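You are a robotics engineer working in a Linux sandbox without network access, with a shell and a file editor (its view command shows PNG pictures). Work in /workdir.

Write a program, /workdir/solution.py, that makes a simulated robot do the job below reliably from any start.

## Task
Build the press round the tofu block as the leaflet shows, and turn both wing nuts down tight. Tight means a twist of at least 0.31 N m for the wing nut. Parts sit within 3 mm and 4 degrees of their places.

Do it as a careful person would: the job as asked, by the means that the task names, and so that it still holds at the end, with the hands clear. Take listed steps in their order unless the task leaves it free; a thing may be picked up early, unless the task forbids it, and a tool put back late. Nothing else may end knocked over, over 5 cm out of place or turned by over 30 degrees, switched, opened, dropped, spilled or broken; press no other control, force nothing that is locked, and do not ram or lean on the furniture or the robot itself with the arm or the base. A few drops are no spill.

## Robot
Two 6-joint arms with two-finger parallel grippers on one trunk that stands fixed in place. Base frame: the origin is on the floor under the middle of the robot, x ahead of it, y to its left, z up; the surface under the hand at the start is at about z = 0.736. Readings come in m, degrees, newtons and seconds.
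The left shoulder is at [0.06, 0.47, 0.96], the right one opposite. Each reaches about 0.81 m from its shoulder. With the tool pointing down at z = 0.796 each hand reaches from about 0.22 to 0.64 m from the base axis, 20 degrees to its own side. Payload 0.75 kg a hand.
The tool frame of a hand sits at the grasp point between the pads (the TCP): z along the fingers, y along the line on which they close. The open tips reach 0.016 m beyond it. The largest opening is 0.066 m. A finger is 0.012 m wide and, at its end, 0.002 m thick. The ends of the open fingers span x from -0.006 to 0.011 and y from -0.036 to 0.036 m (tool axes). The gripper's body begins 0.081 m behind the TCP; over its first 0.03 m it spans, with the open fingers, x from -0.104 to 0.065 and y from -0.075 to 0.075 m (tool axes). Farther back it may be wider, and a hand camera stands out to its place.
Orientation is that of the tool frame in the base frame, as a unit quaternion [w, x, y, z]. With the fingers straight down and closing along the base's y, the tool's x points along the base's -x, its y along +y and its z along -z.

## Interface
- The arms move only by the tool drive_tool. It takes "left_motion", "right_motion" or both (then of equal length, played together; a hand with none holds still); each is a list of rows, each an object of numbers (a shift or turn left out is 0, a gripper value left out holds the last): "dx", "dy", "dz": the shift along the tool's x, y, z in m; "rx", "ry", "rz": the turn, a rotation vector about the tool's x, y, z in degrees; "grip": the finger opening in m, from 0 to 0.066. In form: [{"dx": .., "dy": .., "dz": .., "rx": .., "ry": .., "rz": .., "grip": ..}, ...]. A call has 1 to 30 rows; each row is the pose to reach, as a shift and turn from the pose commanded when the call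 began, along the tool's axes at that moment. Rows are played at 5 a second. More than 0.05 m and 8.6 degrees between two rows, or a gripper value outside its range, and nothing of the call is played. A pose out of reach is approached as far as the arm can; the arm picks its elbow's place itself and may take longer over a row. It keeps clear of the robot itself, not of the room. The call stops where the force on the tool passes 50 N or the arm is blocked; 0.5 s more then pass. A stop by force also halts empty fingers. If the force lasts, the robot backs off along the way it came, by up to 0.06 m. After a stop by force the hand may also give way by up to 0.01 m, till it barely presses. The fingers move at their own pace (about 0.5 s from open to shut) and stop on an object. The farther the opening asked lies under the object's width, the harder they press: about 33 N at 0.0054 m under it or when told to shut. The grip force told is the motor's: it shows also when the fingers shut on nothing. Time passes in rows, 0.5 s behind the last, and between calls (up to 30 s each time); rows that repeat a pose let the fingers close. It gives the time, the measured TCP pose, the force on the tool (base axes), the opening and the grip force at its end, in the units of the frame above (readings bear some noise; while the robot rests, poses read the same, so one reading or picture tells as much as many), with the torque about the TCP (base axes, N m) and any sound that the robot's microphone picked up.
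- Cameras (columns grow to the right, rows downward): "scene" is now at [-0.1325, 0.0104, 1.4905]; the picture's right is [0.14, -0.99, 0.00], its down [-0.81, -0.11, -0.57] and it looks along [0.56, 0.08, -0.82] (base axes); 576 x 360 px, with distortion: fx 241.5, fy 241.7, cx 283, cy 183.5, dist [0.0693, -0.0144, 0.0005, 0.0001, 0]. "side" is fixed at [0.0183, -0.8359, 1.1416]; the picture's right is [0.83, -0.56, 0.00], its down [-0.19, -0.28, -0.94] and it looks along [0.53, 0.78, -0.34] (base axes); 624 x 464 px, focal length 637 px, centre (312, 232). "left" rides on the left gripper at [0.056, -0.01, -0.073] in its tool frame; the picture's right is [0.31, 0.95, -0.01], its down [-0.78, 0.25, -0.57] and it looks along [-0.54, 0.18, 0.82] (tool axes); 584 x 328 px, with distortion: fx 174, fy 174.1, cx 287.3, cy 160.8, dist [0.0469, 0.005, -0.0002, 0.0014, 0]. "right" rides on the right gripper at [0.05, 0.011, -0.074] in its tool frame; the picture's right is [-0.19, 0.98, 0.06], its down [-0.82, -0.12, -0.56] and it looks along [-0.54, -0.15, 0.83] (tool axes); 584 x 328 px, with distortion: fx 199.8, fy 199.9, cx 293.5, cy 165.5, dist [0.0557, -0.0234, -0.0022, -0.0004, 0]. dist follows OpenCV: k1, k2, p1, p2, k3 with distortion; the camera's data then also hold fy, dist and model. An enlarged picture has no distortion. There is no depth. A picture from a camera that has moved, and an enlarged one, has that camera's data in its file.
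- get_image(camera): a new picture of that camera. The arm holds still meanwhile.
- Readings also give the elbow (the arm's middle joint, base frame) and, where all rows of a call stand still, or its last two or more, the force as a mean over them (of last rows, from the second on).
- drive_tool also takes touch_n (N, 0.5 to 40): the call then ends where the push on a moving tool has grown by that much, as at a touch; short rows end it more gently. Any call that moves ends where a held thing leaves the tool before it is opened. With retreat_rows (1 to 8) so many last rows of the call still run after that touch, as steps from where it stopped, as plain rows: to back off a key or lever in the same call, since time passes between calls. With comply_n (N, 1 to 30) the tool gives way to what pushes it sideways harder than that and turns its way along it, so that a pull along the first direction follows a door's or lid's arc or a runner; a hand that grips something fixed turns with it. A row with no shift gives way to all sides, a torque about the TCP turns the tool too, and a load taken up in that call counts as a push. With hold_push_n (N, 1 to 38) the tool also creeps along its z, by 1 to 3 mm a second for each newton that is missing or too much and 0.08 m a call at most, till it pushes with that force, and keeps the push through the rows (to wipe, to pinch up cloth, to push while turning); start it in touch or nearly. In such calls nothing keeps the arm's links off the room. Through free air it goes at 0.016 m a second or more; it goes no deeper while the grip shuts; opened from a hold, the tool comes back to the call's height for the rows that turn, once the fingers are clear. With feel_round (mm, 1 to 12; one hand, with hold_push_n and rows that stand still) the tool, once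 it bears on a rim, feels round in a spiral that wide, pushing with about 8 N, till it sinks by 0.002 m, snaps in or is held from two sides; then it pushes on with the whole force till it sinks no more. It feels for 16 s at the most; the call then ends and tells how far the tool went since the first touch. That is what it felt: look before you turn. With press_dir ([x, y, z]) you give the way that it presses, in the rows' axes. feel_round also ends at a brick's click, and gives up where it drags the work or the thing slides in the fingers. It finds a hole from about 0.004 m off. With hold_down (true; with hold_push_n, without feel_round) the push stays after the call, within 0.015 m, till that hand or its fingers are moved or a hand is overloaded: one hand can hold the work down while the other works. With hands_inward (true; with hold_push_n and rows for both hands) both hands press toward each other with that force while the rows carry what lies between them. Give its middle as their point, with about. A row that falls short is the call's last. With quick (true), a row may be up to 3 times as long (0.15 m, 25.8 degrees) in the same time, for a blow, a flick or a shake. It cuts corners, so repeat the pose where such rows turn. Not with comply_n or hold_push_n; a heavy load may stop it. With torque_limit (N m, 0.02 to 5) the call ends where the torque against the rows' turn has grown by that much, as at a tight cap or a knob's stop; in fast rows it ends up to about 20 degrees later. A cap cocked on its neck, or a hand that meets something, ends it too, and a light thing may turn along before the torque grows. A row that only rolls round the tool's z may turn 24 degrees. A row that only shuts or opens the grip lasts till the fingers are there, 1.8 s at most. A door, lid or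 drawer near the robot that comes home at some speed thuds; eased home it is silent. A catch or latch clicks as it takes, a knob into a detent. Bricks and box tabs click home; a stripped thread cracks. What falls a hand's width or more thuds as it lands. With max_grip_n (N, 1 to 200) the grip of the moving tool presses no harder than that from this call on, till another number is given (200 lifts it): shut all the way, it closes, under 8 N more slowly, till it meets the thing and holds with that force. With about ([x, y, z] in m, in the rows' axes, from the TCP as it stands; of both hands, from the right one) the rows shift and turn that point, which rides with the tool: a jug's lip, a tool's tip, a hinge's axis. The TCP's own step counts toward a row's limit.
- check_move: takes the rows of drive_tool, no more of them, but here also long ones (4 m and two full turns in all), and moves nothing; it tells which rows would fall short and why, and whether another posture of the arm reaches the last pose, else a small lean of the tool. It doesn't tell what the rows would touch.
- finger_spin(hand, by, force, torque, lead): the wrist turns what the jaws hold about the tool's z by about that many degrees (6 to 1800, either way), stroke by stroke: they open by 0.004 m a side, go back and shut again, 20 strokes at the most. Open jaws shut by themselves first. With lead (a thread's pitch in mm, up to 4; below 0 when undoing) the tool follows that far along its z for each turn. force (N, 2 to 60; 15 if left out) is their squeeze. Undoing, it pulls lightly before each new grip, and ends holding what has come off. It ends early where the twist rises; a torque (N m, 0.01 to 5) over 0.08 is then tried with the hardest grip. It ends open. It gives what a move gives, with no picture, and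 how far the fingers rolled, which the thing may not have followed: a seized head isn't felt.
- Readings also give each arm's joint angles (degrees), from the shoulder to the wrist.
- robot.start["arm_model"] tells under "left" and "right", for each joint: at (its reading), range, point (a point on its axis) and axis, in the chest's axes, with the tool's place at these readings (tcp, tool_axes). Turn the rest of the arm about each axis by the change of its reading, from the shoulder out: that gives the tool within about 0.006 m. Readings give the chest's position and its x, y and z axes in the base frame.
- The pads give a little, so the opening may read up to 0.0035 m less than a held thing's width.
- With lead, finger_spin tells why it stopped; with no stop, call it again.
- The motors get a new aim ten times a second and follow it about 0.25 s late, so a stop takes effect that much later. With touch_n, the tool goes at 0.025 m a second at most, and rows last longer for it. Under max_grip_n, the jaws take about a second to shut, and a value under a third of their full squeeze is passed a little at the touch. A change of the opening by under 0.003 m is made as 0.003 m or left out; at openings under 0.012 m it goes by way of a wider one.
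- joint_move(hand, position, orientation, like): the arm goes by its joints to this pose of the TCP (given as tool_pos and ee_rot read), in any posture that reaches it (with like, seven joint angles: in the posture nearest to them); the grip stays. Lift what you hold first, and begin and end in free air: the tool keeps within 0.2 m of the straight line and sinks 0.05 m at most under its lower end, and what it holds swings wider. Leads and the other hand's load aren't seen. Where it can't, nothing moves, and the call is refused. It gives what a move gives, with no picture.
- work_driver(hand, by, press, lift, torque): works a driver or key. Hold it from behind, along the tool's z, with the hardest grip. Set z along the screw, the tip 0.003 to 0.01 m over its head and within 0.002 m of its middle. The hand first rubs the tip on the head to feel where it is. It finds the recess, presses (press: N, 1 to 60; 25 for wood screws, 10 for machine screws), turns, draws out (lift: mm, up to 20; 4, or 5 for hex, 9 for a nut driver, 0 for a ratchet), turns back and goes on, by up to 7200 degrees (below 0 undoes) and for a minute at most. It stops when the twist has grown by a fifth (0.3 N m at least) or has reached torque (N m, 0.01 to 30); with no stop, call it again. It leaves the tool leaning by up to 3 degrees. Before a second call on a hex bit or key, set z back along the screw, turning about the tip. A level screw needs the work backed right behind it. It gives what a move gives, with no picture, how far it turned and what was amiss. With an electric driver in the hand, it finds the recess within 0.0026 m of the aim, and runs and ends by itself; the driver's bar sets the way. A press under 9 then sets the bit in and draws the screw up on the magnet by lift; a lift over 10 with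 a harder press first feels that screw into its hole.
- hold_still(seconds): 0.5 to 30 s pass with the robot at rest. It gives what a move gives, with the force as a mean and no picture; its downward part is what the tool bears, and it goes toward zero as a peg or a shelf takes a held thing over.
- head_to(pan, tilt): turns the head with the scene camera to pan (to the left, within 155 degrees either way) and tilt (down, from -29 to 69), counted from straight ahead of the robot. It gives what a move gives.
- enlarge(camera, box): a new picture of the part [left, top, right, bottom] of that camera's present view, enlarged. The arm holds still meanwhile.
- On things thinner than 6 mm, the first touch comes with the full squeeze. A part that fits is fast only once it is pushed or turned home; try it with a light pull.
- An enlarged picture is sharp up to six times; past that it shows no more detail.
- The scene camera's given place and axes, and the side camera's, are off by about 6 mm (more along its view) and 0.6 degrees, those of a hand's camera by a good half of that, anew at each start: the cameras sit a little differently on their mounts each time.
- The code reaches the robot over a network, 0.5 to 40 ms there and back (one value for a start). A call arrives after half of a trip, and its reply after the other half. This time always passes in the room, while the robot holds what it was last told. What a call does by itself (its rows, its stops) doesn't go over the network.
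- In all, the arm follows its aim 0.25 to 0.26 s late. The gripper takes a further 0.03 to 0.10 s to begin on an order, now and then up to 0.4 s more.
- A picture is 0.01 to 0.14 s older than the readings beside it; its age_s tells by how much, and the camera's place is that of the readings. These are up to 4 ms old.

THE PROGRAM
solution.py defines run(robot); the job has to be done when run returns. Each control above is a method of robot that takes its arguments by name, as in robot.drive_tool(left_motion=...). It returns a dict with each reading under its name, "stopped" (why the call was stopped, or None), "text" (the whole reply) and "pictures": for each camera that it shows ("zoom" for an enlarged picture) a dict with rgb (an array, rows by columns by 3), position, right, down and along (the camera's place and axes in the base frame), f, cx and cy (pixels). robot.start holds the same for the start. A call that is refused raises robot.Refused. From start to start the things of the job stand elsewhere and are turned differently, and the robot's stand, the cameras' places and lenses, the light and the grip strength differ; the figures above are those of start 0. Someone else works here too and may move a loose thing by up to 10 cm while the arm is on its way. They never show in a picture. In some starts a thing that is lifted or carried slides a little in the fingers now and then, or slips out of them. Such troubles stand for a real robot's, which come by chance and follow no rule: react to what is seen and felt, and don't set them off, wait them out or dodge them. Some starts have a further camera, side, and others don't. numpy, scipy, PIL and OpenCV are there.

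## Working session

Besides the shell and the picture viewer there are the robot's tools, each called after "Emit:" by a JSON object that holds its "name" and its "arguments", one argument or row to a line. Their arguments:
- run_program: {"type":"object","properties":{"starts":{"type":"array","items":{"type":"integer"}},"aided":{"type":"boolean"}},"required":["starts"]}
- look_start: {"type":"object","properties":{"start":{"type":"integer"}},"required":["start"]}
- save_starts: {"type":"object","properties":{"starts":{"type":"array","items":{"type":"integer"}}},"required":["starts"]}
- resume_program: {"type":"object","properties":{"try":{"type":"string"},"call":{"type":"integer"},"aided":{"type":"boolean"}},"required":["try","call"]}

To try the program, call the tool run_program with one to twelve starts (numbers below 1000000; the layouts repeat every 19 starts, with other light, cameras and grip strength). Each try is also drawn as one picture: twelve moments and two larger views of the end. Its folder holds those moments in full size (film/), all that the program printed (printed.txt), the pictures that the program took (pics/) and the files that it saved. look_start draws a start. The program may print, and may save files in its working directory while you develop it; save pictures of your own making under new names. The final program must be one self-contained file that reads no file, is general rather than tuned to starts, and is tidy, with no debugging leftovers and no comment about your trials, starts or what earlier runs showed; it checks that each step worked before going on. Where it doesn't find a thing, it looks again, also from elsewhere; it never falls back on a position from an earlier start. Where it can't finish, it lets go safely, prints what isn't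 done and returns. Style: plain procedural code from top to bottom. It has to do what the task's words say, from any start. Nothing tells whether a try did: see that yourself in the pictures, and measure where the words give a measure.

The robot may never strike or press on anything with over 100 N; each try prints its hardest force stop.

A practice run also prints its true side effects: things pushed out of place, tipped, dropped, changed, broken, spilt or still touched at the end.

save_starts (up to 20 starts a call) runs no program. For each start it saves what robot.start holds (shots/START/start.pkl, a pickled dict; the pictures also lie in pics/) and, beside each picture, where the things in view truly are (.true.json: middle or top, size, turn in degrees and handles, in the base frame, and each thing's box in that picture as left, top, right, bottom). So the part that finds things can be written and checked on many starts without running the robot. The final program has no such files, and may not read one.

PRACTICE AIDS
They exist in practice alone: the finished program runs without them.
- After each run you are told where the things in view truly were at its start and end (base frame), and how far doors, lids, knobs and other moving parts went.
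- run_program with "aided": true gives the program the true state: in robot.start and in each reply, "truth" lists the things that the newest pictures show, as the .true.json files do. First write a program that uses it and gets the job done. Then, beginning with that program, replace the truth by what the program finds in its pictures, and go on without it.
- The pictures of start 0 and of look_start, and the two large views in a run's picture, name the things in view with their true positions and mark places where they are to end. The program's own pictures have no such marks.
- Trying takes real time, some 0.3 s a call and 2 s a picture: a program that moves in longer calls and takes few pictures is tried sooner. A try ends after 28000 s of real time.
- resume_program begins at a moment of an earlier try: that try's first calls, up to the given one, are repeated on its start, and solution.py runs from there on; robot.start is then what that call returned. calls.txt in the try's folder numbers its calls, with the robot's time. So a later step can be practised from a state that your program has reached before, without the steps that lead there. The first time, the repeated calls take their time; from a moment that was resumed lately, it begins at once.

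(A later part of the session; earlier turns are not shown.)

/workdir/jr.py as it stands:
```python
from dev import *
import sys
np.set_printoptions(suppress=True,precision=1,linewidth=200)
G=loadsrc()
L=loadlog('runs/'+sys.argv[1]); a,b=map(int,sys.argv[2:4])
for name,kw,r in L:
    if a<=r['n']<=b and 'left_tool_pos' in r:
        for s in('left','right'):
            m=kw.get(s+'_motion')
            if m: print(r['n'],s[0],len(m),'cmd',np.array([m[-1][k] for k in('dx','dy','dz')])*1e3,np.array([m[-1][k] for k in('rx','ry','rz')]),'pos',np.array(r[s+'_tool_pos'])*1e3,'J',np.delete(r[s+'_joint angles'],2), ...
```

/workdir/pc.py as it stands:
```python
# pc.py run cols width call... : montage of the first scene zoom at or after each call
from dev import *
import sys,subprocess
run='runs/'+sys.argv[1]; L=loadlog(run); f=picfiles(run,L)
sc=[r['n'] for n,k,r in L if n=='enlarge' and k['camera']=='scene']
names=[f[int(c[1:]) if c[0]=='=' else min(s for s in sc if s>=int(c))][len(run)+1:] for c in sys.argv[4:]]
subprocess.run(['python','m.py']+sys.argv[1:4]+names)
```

```bash
cd /workdir && export PYTHONPATH=$PYTHONPATH:/workdir; sed -n 190,350p src/h_plan.py; python pc.py 039_start176 3 520 335 355 =354 360 =359 362; python jr.py 039_start176 350 362 | sed 's/  */ /g' | cut -c1-170
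```

```text
    """The grips that bring a fallen part nearest to standing, the best first."""
    grips = subset(grips, grips["balanced"])
    costs = rest_options(arm, part, grips["pose"], grips["width"])[1].min(0)
    costs -= (costs + room_costs(arm, part["pose"] @ grips["pose"], grips["width"] + 0.01, [part], MM)).min(initial=99)
    return ranked(grips, np.where(costs < 6, costs.clip(0), np.inf))


def free_motions(cell, group, keep_clear=()):
    """Motions over the table that would leave these parts at a free spot."""
    origin = group[0]["pose"][:3, 3]
    places = np.mgrid[0.28:0.66:0.025, -0.55:0.56:0.025, 0:1].reshape(3, -1).T + Z * origin[2]
    turns = [turn(Z * yaw * DEG, origin) for yaw in range(-90, 91, 15)]
    places = places[np.linalg.norm(places - origin, axis=1) < (0.75 if group[0]["kind"] == "nut" else 0.3)]
    motions = np.array([shift(place - origin) @ yaw for place in places for yaw in turns])
    for part in group:
        spots = motions @ part["pose"]
        far = (spots[:, 0, :3] @ part["shape"]["corners"].T).max(1) + spots[:, 0, 3]
        motions = motions[(far < 0.68) & (gaps(part["shape"], spots, obstacles(cell, *group) + list(keep_clear)) > 0.02)]
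    return motions


def slide_track(origin, motions):
    """The motions on the way to these, for a slide in which the origin goes straight."""
    start = shift(origin)
    return np.array([[twist(whole * share, origin) for share in np.linspace(0, 1, 9)[1:]]
                     for whole in (difference(start, motion @ start) for motion in motions)]).reshape(-1, 8, 4, 4)


def staging_plan(cell, group, motions, onward):
    """The best way to give the parts one of these motions by the last of them; onward is what each motion costs."""
    best, part = dict(cost=np.inf), group[-1]
    origin, others = group[0]["pose"][:3, 3], obstacles(cell, *group)
    shifts = (motions @ np.r_[origin, 1])[:, :3] - origin
    costs = onward + 3 * np.linalg.norm(shifts, axis=1) + 0.5 * (1 - motions[:, 0, 0])
    good = np.argsort(costs)[:600]
    tracks, costs = slide_track(origin, motions[good]) @ part["pose"], costs[good]
    room = gaps(part["shape"], tracks.reshape(-1, 4, 4), others).reshape(-1, 8)
    slides = room.min(1, initial=1) > min(8 * MM, gaps(part["shape"], [part["pose"]], others)[0])
    for arm in cell["arms"] if len(good) else []:
        options = pick_options(cell, arm, part, grips_on(cell, part))
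        for grip in (subset(options, number) for number in range(min(len(options["cost"]), 80))):
            tools = tracks @ [between(grip["pose"], grip["settled"], share) for share in np.linspace(0, 1, 9)[1:]]
            totals = grip["cost"] + costs + np.where(slides, 0, 0.7 if grip["balanced"] else np.inf)
            few = np.argsort(totals + reach_costs(arm, tools[:, -1]))[:8]
            if totals[few].min() < best["cost"]:
                on_way = hand_costs(arm, tools[few].reshape(-1, 4, 4), grip["opening"], others, 7 * MM).reshape(-1, 8)
                sliding_too = slides[few] & (on_way.max(1) < on_way[:, -1] + 1 + grip["cost"])
                totals = grip["cost"] + costs[few] + np.where(
                    sliding_too, on_way.max(1), on_way[:, -1] + (0.7 if grip["balanced"] else np.inf))
                if totals.min() < best["cost"]:
                    best = dict(cost=totals.min(), arm=arm, part=part, grip=grip, group=group,
                                slide=sliding_too[totals.argmin()], tools=tools[few[totals.argmin()]],
                                spot=tracks[few[totals.argmin()], -1])
    return best


def with_dish(cell, part):
    """The part, and its dish if it lies on one."""
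    return [part] + [dish for dish in parts_of(cell, "dish")
                     if part["kind"] == "tofu" and length(centre_of(dish) - centre_of(part)) < 0.04]


def retake_costs(arm, part, grips, motions, others):
    """For each motion of the part, how hard it would be afterwards to take it by the best of these grips."""
    result = np.full(len(motions), np.inf)
    for number in range(min(len(grips["cost"]), 12)):
        tool, openings = part["pose"] @ grips["pose"][number], openings_for(grips["width"][number])[:, 0]
        cost = grips["cost"][number] + room_costs(arm, np.array([tool] * 3), openings, [part], 7 * MM).min()
        open_yet = result > cost + reach_costs(arm, motions @ tool) + 0.3
        result[open_yet] = np.minimum(result[open_yet],
                                      cost + hand_costs(arm, motions[open_yet] @ tool, openings[0], others, 0.015))
    return result


def plan_transfer(cell, part, aims):
    """How to take the part: to one of its aims or to stand it up, or first to a spot where it can be gripped better."""
    group, grips = with_dish(cell, part), grips_on(cell, part)
    placings = [(arm, righting_grips(arm, part, grips) if fallen(part) else placing_grips(cell, arm, part, aims, grips))
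                for arm in cell["arms"]]
    plans = [dict(cost=np.inf)]
    for arm, placing in placings:
        options = pick_options(cell, arm, part, placing)
        plans += [dict(cost=cost, arm=arm, part=part, grip=subset(options, 0)) for cost in options["cost"][:1]]
    detour = 2 if part["kind"] == "tofu" else 1.2
    if cheapest(plans)["cost"] > detour:
        motions = free_motions(cell, group)
        onward = [retake_costs(arm, part, placing, motions, obstacles(cell, *group)) for arm, placing in placings]
        plans.append(staging_plan(cell, group, motions, detour + np.min(onward, 0)))
        if cheapest(plans)["cost"] > 8:
            above = motions @ shift(part["pose"][:3, 3] + Z * HOVER) @ turn(Y * np.pi)
            onward = np.min([reach_costs(arm, above) for arm in cell["arms"]], 0)
            onward[np.linalg.norm((above - part["pose"])[:, :2, 3], axis=1) < 0.05] = np.inf
            plans.append(staging_plan(cell, group, motions, 8 + onward))
            plans += [drag_plan(cell, hard) for hard in group if hard["kind"] != "tofu"]
    return cheapest(plans)


def touch_poses(arm, spot, beyond=0):
    """Tool poses, reaching out from the shoulder, in which the shut fingers lie on that spot and so many mm beyond."""
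    bearing = np.arctan2(*(spot - arm["shoulder"])[1::-1]) / DEG
    spin, tilt, flip = combinations(bearing + np.r_[-25, 0, 25], (10, 18, 25, 32, 39, 45, 52, 58), (0, 180))
    poses = pinch_poses(spot, spin, -tilt, 0 * tilt, flip) @ shift(Z * beyond * MM)
    poses[:, :3, 3] += poses[:, :3, 0] * np.where(poses[:, 2:3, 0] > 0, 5 + 0.37 * beyond, -5 - 0.2 * beyond) * MM
    return poses


def drag_plan(cell, part):
    """How to draw a part nearer without tipping it, with the shut fingers laid over a far edge of its top."""
    plans, others, shape = [], obstacles(cell, part), part["shape"]
    normals = unit(shape["face1"] + shape["face2"]) @ part["pose"][:3, :3].T
    edges = carry_points(part["pose"], shape["core"]) + shape["radius"][:, None] * normals
    feet = edges[edges[:, 2] < edges[:, 2].min() + MM]
    for arm in cell["arms"]:
        inward = unit((arm["shoulder"] - centre_of(part)) * [1, 1, 0])
        steadiness = ((feet @ inward).max() - edges @ inward) / (edges[:, 2] - feet[0, 2] + 2 * MM)
        merits = normals @ (Z - inward) * (shape["trust"] == 1) * ramp(steadiness, 0.3, 1.1)
        spots = edges[merits >= 0.93 * merits.max()]
        for spot, aside in itertools.product(spots[len(spots) // 28::len(spots) // 14 + 1], (-30, 0, 30)):
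            tools = touch_poses(arm, spot, 9)
            motion = shift(carry_points(turn(Z * aside * DEG), 0.06 * inward))
            costs = (hand_costs(arm, shift(Z * 6 * MM) @ tools, 0.0, others + [part], 4 * MM, 0.01)
                     + hand_costs(arm, motion @ tools, 0.0, others, 7 * MM, 0.015)) / 2
            costs += 9 + 3 * tools[:, 2, 2] + 0.3 * tools[:, 2, 0] + abs(aside) / 40
            costs += 4 * ramp(gaps(shape, [motion @ part["pose"]], others), 0.015, 0)
            plans.append(dict(cost=costs.min(), arm=arm, part=part, tool=tools[costs.argmin()], drag=motion))
    return cheapest(plans)


def cheapest(plans):
    return min(plans, key=lambda plan: plan["cost"], default=dict(cost=np.inf))


def raised(arm, joints, level):
    """The joints with the tool lifted to that height over the table, drawn in where the reach needs it."""
    pose = shift(Z * max(0, TABLE + level - true_pose(arm, joints)[2, 3])) @ arm_frames(arm, joints)[-1]
    wrist = carry_points(pose, -HAND * Z) - arm["shoulder"]
    excess = max(0, length(wrist[:2]) - np.sqrt(0.601 ** 2 - wrist[2] ** 2))
    return np.clip(solve_joints(arm, shift(-unit(wrist * [1, 1, 0]) * excess) @ pose), LOWEST, HIGHEST)


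def clear_path(cell, arm, goal):
    """The lowest way to these joints on which the hand and its load keep clear of everything."""
    hand = gripper_shape(max(arm["opening"], arm["grip"]), arm["mount"][:3, 3])
    loads = [(hand, np.eye(4))] + ([(arm["held"]["shape"], arm["hold"])] if arm["held"] else [])
    bodies = obstacles(cell, arm["held"])
    for level in np.arange(0.03, 0.31, 0.03):
        path = [raised(arm, arm["joints"], level), raised(arm, goal, level), goal]
        poses = np.array([true_pose(arm, joints) for joints in np.linspace(path[0], path[1], 30)])
        if all(min(gaps(shape, poses @ hold, bodies).min(), lowest(shape, poses @ hold).min() - TABLE) > 0.014
               for shape, hold in loads):
            break
    return path


def travel(cell, arm, goal):
    follow(cell, [(arm, clear_path(cell, arm, goal))], 0.02 if arm["held"] else 0.03)
    forget_error(arm, LOCAL)


def parked_joints(arm):
    return solve_joints(arm, shift((0.26, 0.62 * np.sign(arm["shoulder"][1]), TABLE + 0.28)) @ turn(Y * np.pi))
350 r 5 cmd [ 0.4 -1. 0.7] [0.3 0.1 0. ] pos [302. 32.1 810.5] J [ 64.6 51.1 56.7 -0.9 71.8 -108.5] F [-4. -8. 1.]
351 r 5 cmd [-0.6 0.8 4.6] [-0.3 -0.2 -0. ] pos [302.2 33.2 808.9] J [ 64.6 51.2 56.9 -0.9 71.3 -108.5] F [-0. 1. 2.]
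352 r 3 cmd [ 0.7 -0. -4.3] [ 0.1 0.3 -1.2] pos [302.7 31.4 807.5] J [ 64.6 51.2 57.2 -1.2 71.3 -109.4] F [0. 0. 0.]
353 r 5 cmd [-0.6 -0.5 6.4] [ 0. -0.2 -0.2] pos [302.9 31.2 803.7] J [ 64.6 51.6 57.1 -1.3 71.1 -109.4] F [-3. -6. 0.]
356 r 1 cmd [ 0.8 -1.8 -6.7] [0.6 0.2 0. ] pos [302.4 32. 804.7] J [ 64.6 51.6 56.9 -1.1 71.2 -109.4] F [-0. -1. -1.]
357 r 4 cmd [0. 0. 0.] [0. 0. 0.] pos [304.5 30.8 804. ] J [ 64.3 51.6 57.1 -1.1 71.1 -109.6] F [-0. -2. 0.]
358 r 15 cmd [ 0. -2.8 -64.3] [ 0.8 0.5 -0. ] pos [303.5 29.7 855.9] J [ 64.5 47.9 53.8 -1.3 78.4 -109.5] F [ 0. -0. -3.]
361 r 30 cmd [ 23.2 652.8 -164.9] [ -2.3 4.6 174.8] pos [ 260.8 -619. 1015.7] J [-36.7 -20.1 119. 0.1 80.8 -37. ] F [ 4. -2. 2.]
362 r 2 cmd [0. 0. 0.] [0. 0. 0.] pos [ 260.4 -619.3 1015.7] J [-36.7 -20.1 119. 0. 80.9 -36.7] F [ 3. -2. 1.]
```

View /tmp/m.png

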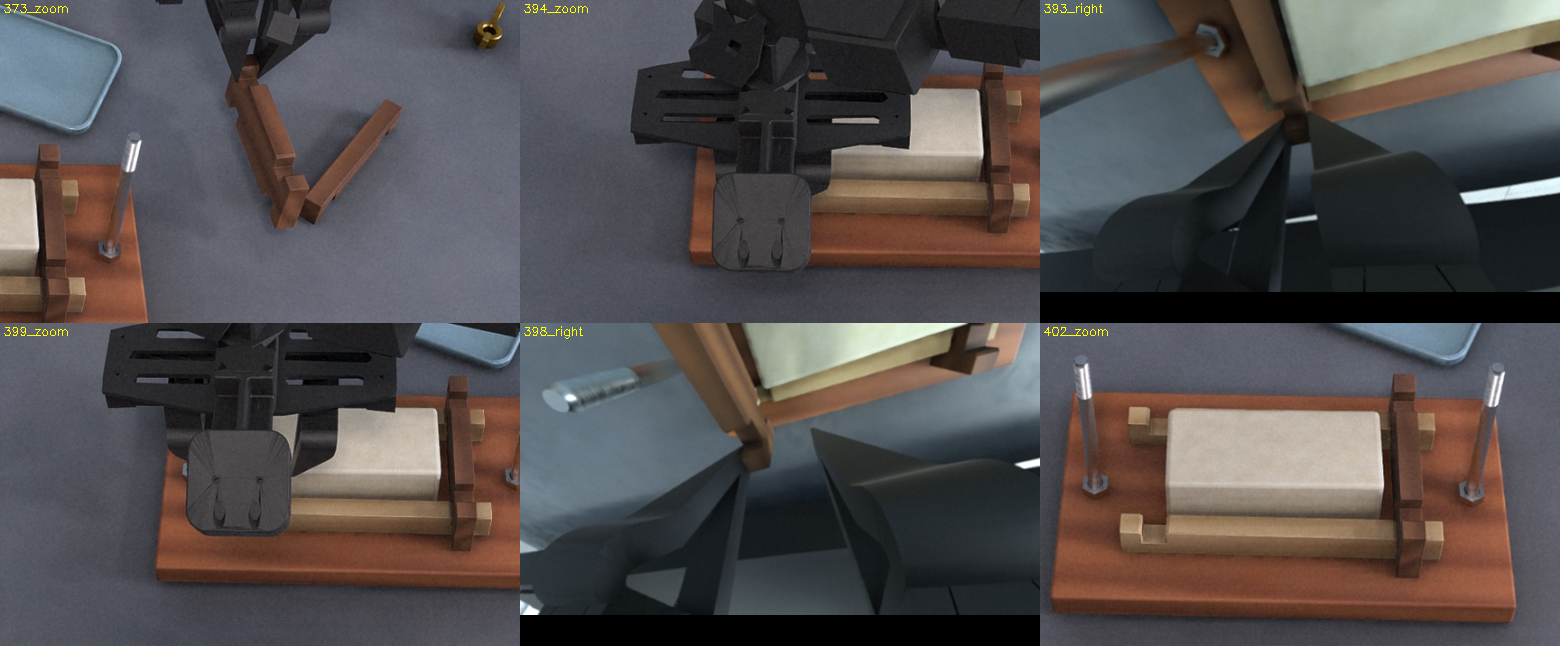

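```bash
cd /workdir && ls && wc -l src/*.py
```

```text
ba.py
build.py
cr.py
d1.py
dev.py
devlog.py
ed.py
f.py
final.py
fz.py
hs.py
ins.py
jd.py
jl.py
jr.py
lint.py
lr.py
m.py
mont.py
mt.py
n.py
nh.py
nl.sh
nq.py
o.sh
p.py
pc.py
pd.py
pe.py
pics
pl.py
runs
s.py
shots
sim.py
sk.py
solution.py
src
start0
t1.py
t10.py
t11.py
t12.py
t13.py
t14.py
t15.py
t16.py
t17.py
t2.py
t3.py
t4.py
t5.py
t6.py
t7.py
t8.py
t9.py
th.py
tr.py
tt.py
tz.py
which.py
x1.py
x2.py
x3.py
x4.py
zs.py
   104 src/a_geometry.py
   238 src/b_shapes.py
   305 src/c_vision.py
   138 src/d_search.py
    99 src/e_kinematics.py
   213 src/f_motion.py
   433 src/g_look.py
   359 src/h_plan.py
   183 src/i_steps.py
    62 src/j_base.py
   277 src/k_build.py
   262 src/l_nuts.py
   118 src/n_run.py
  2791 total
```

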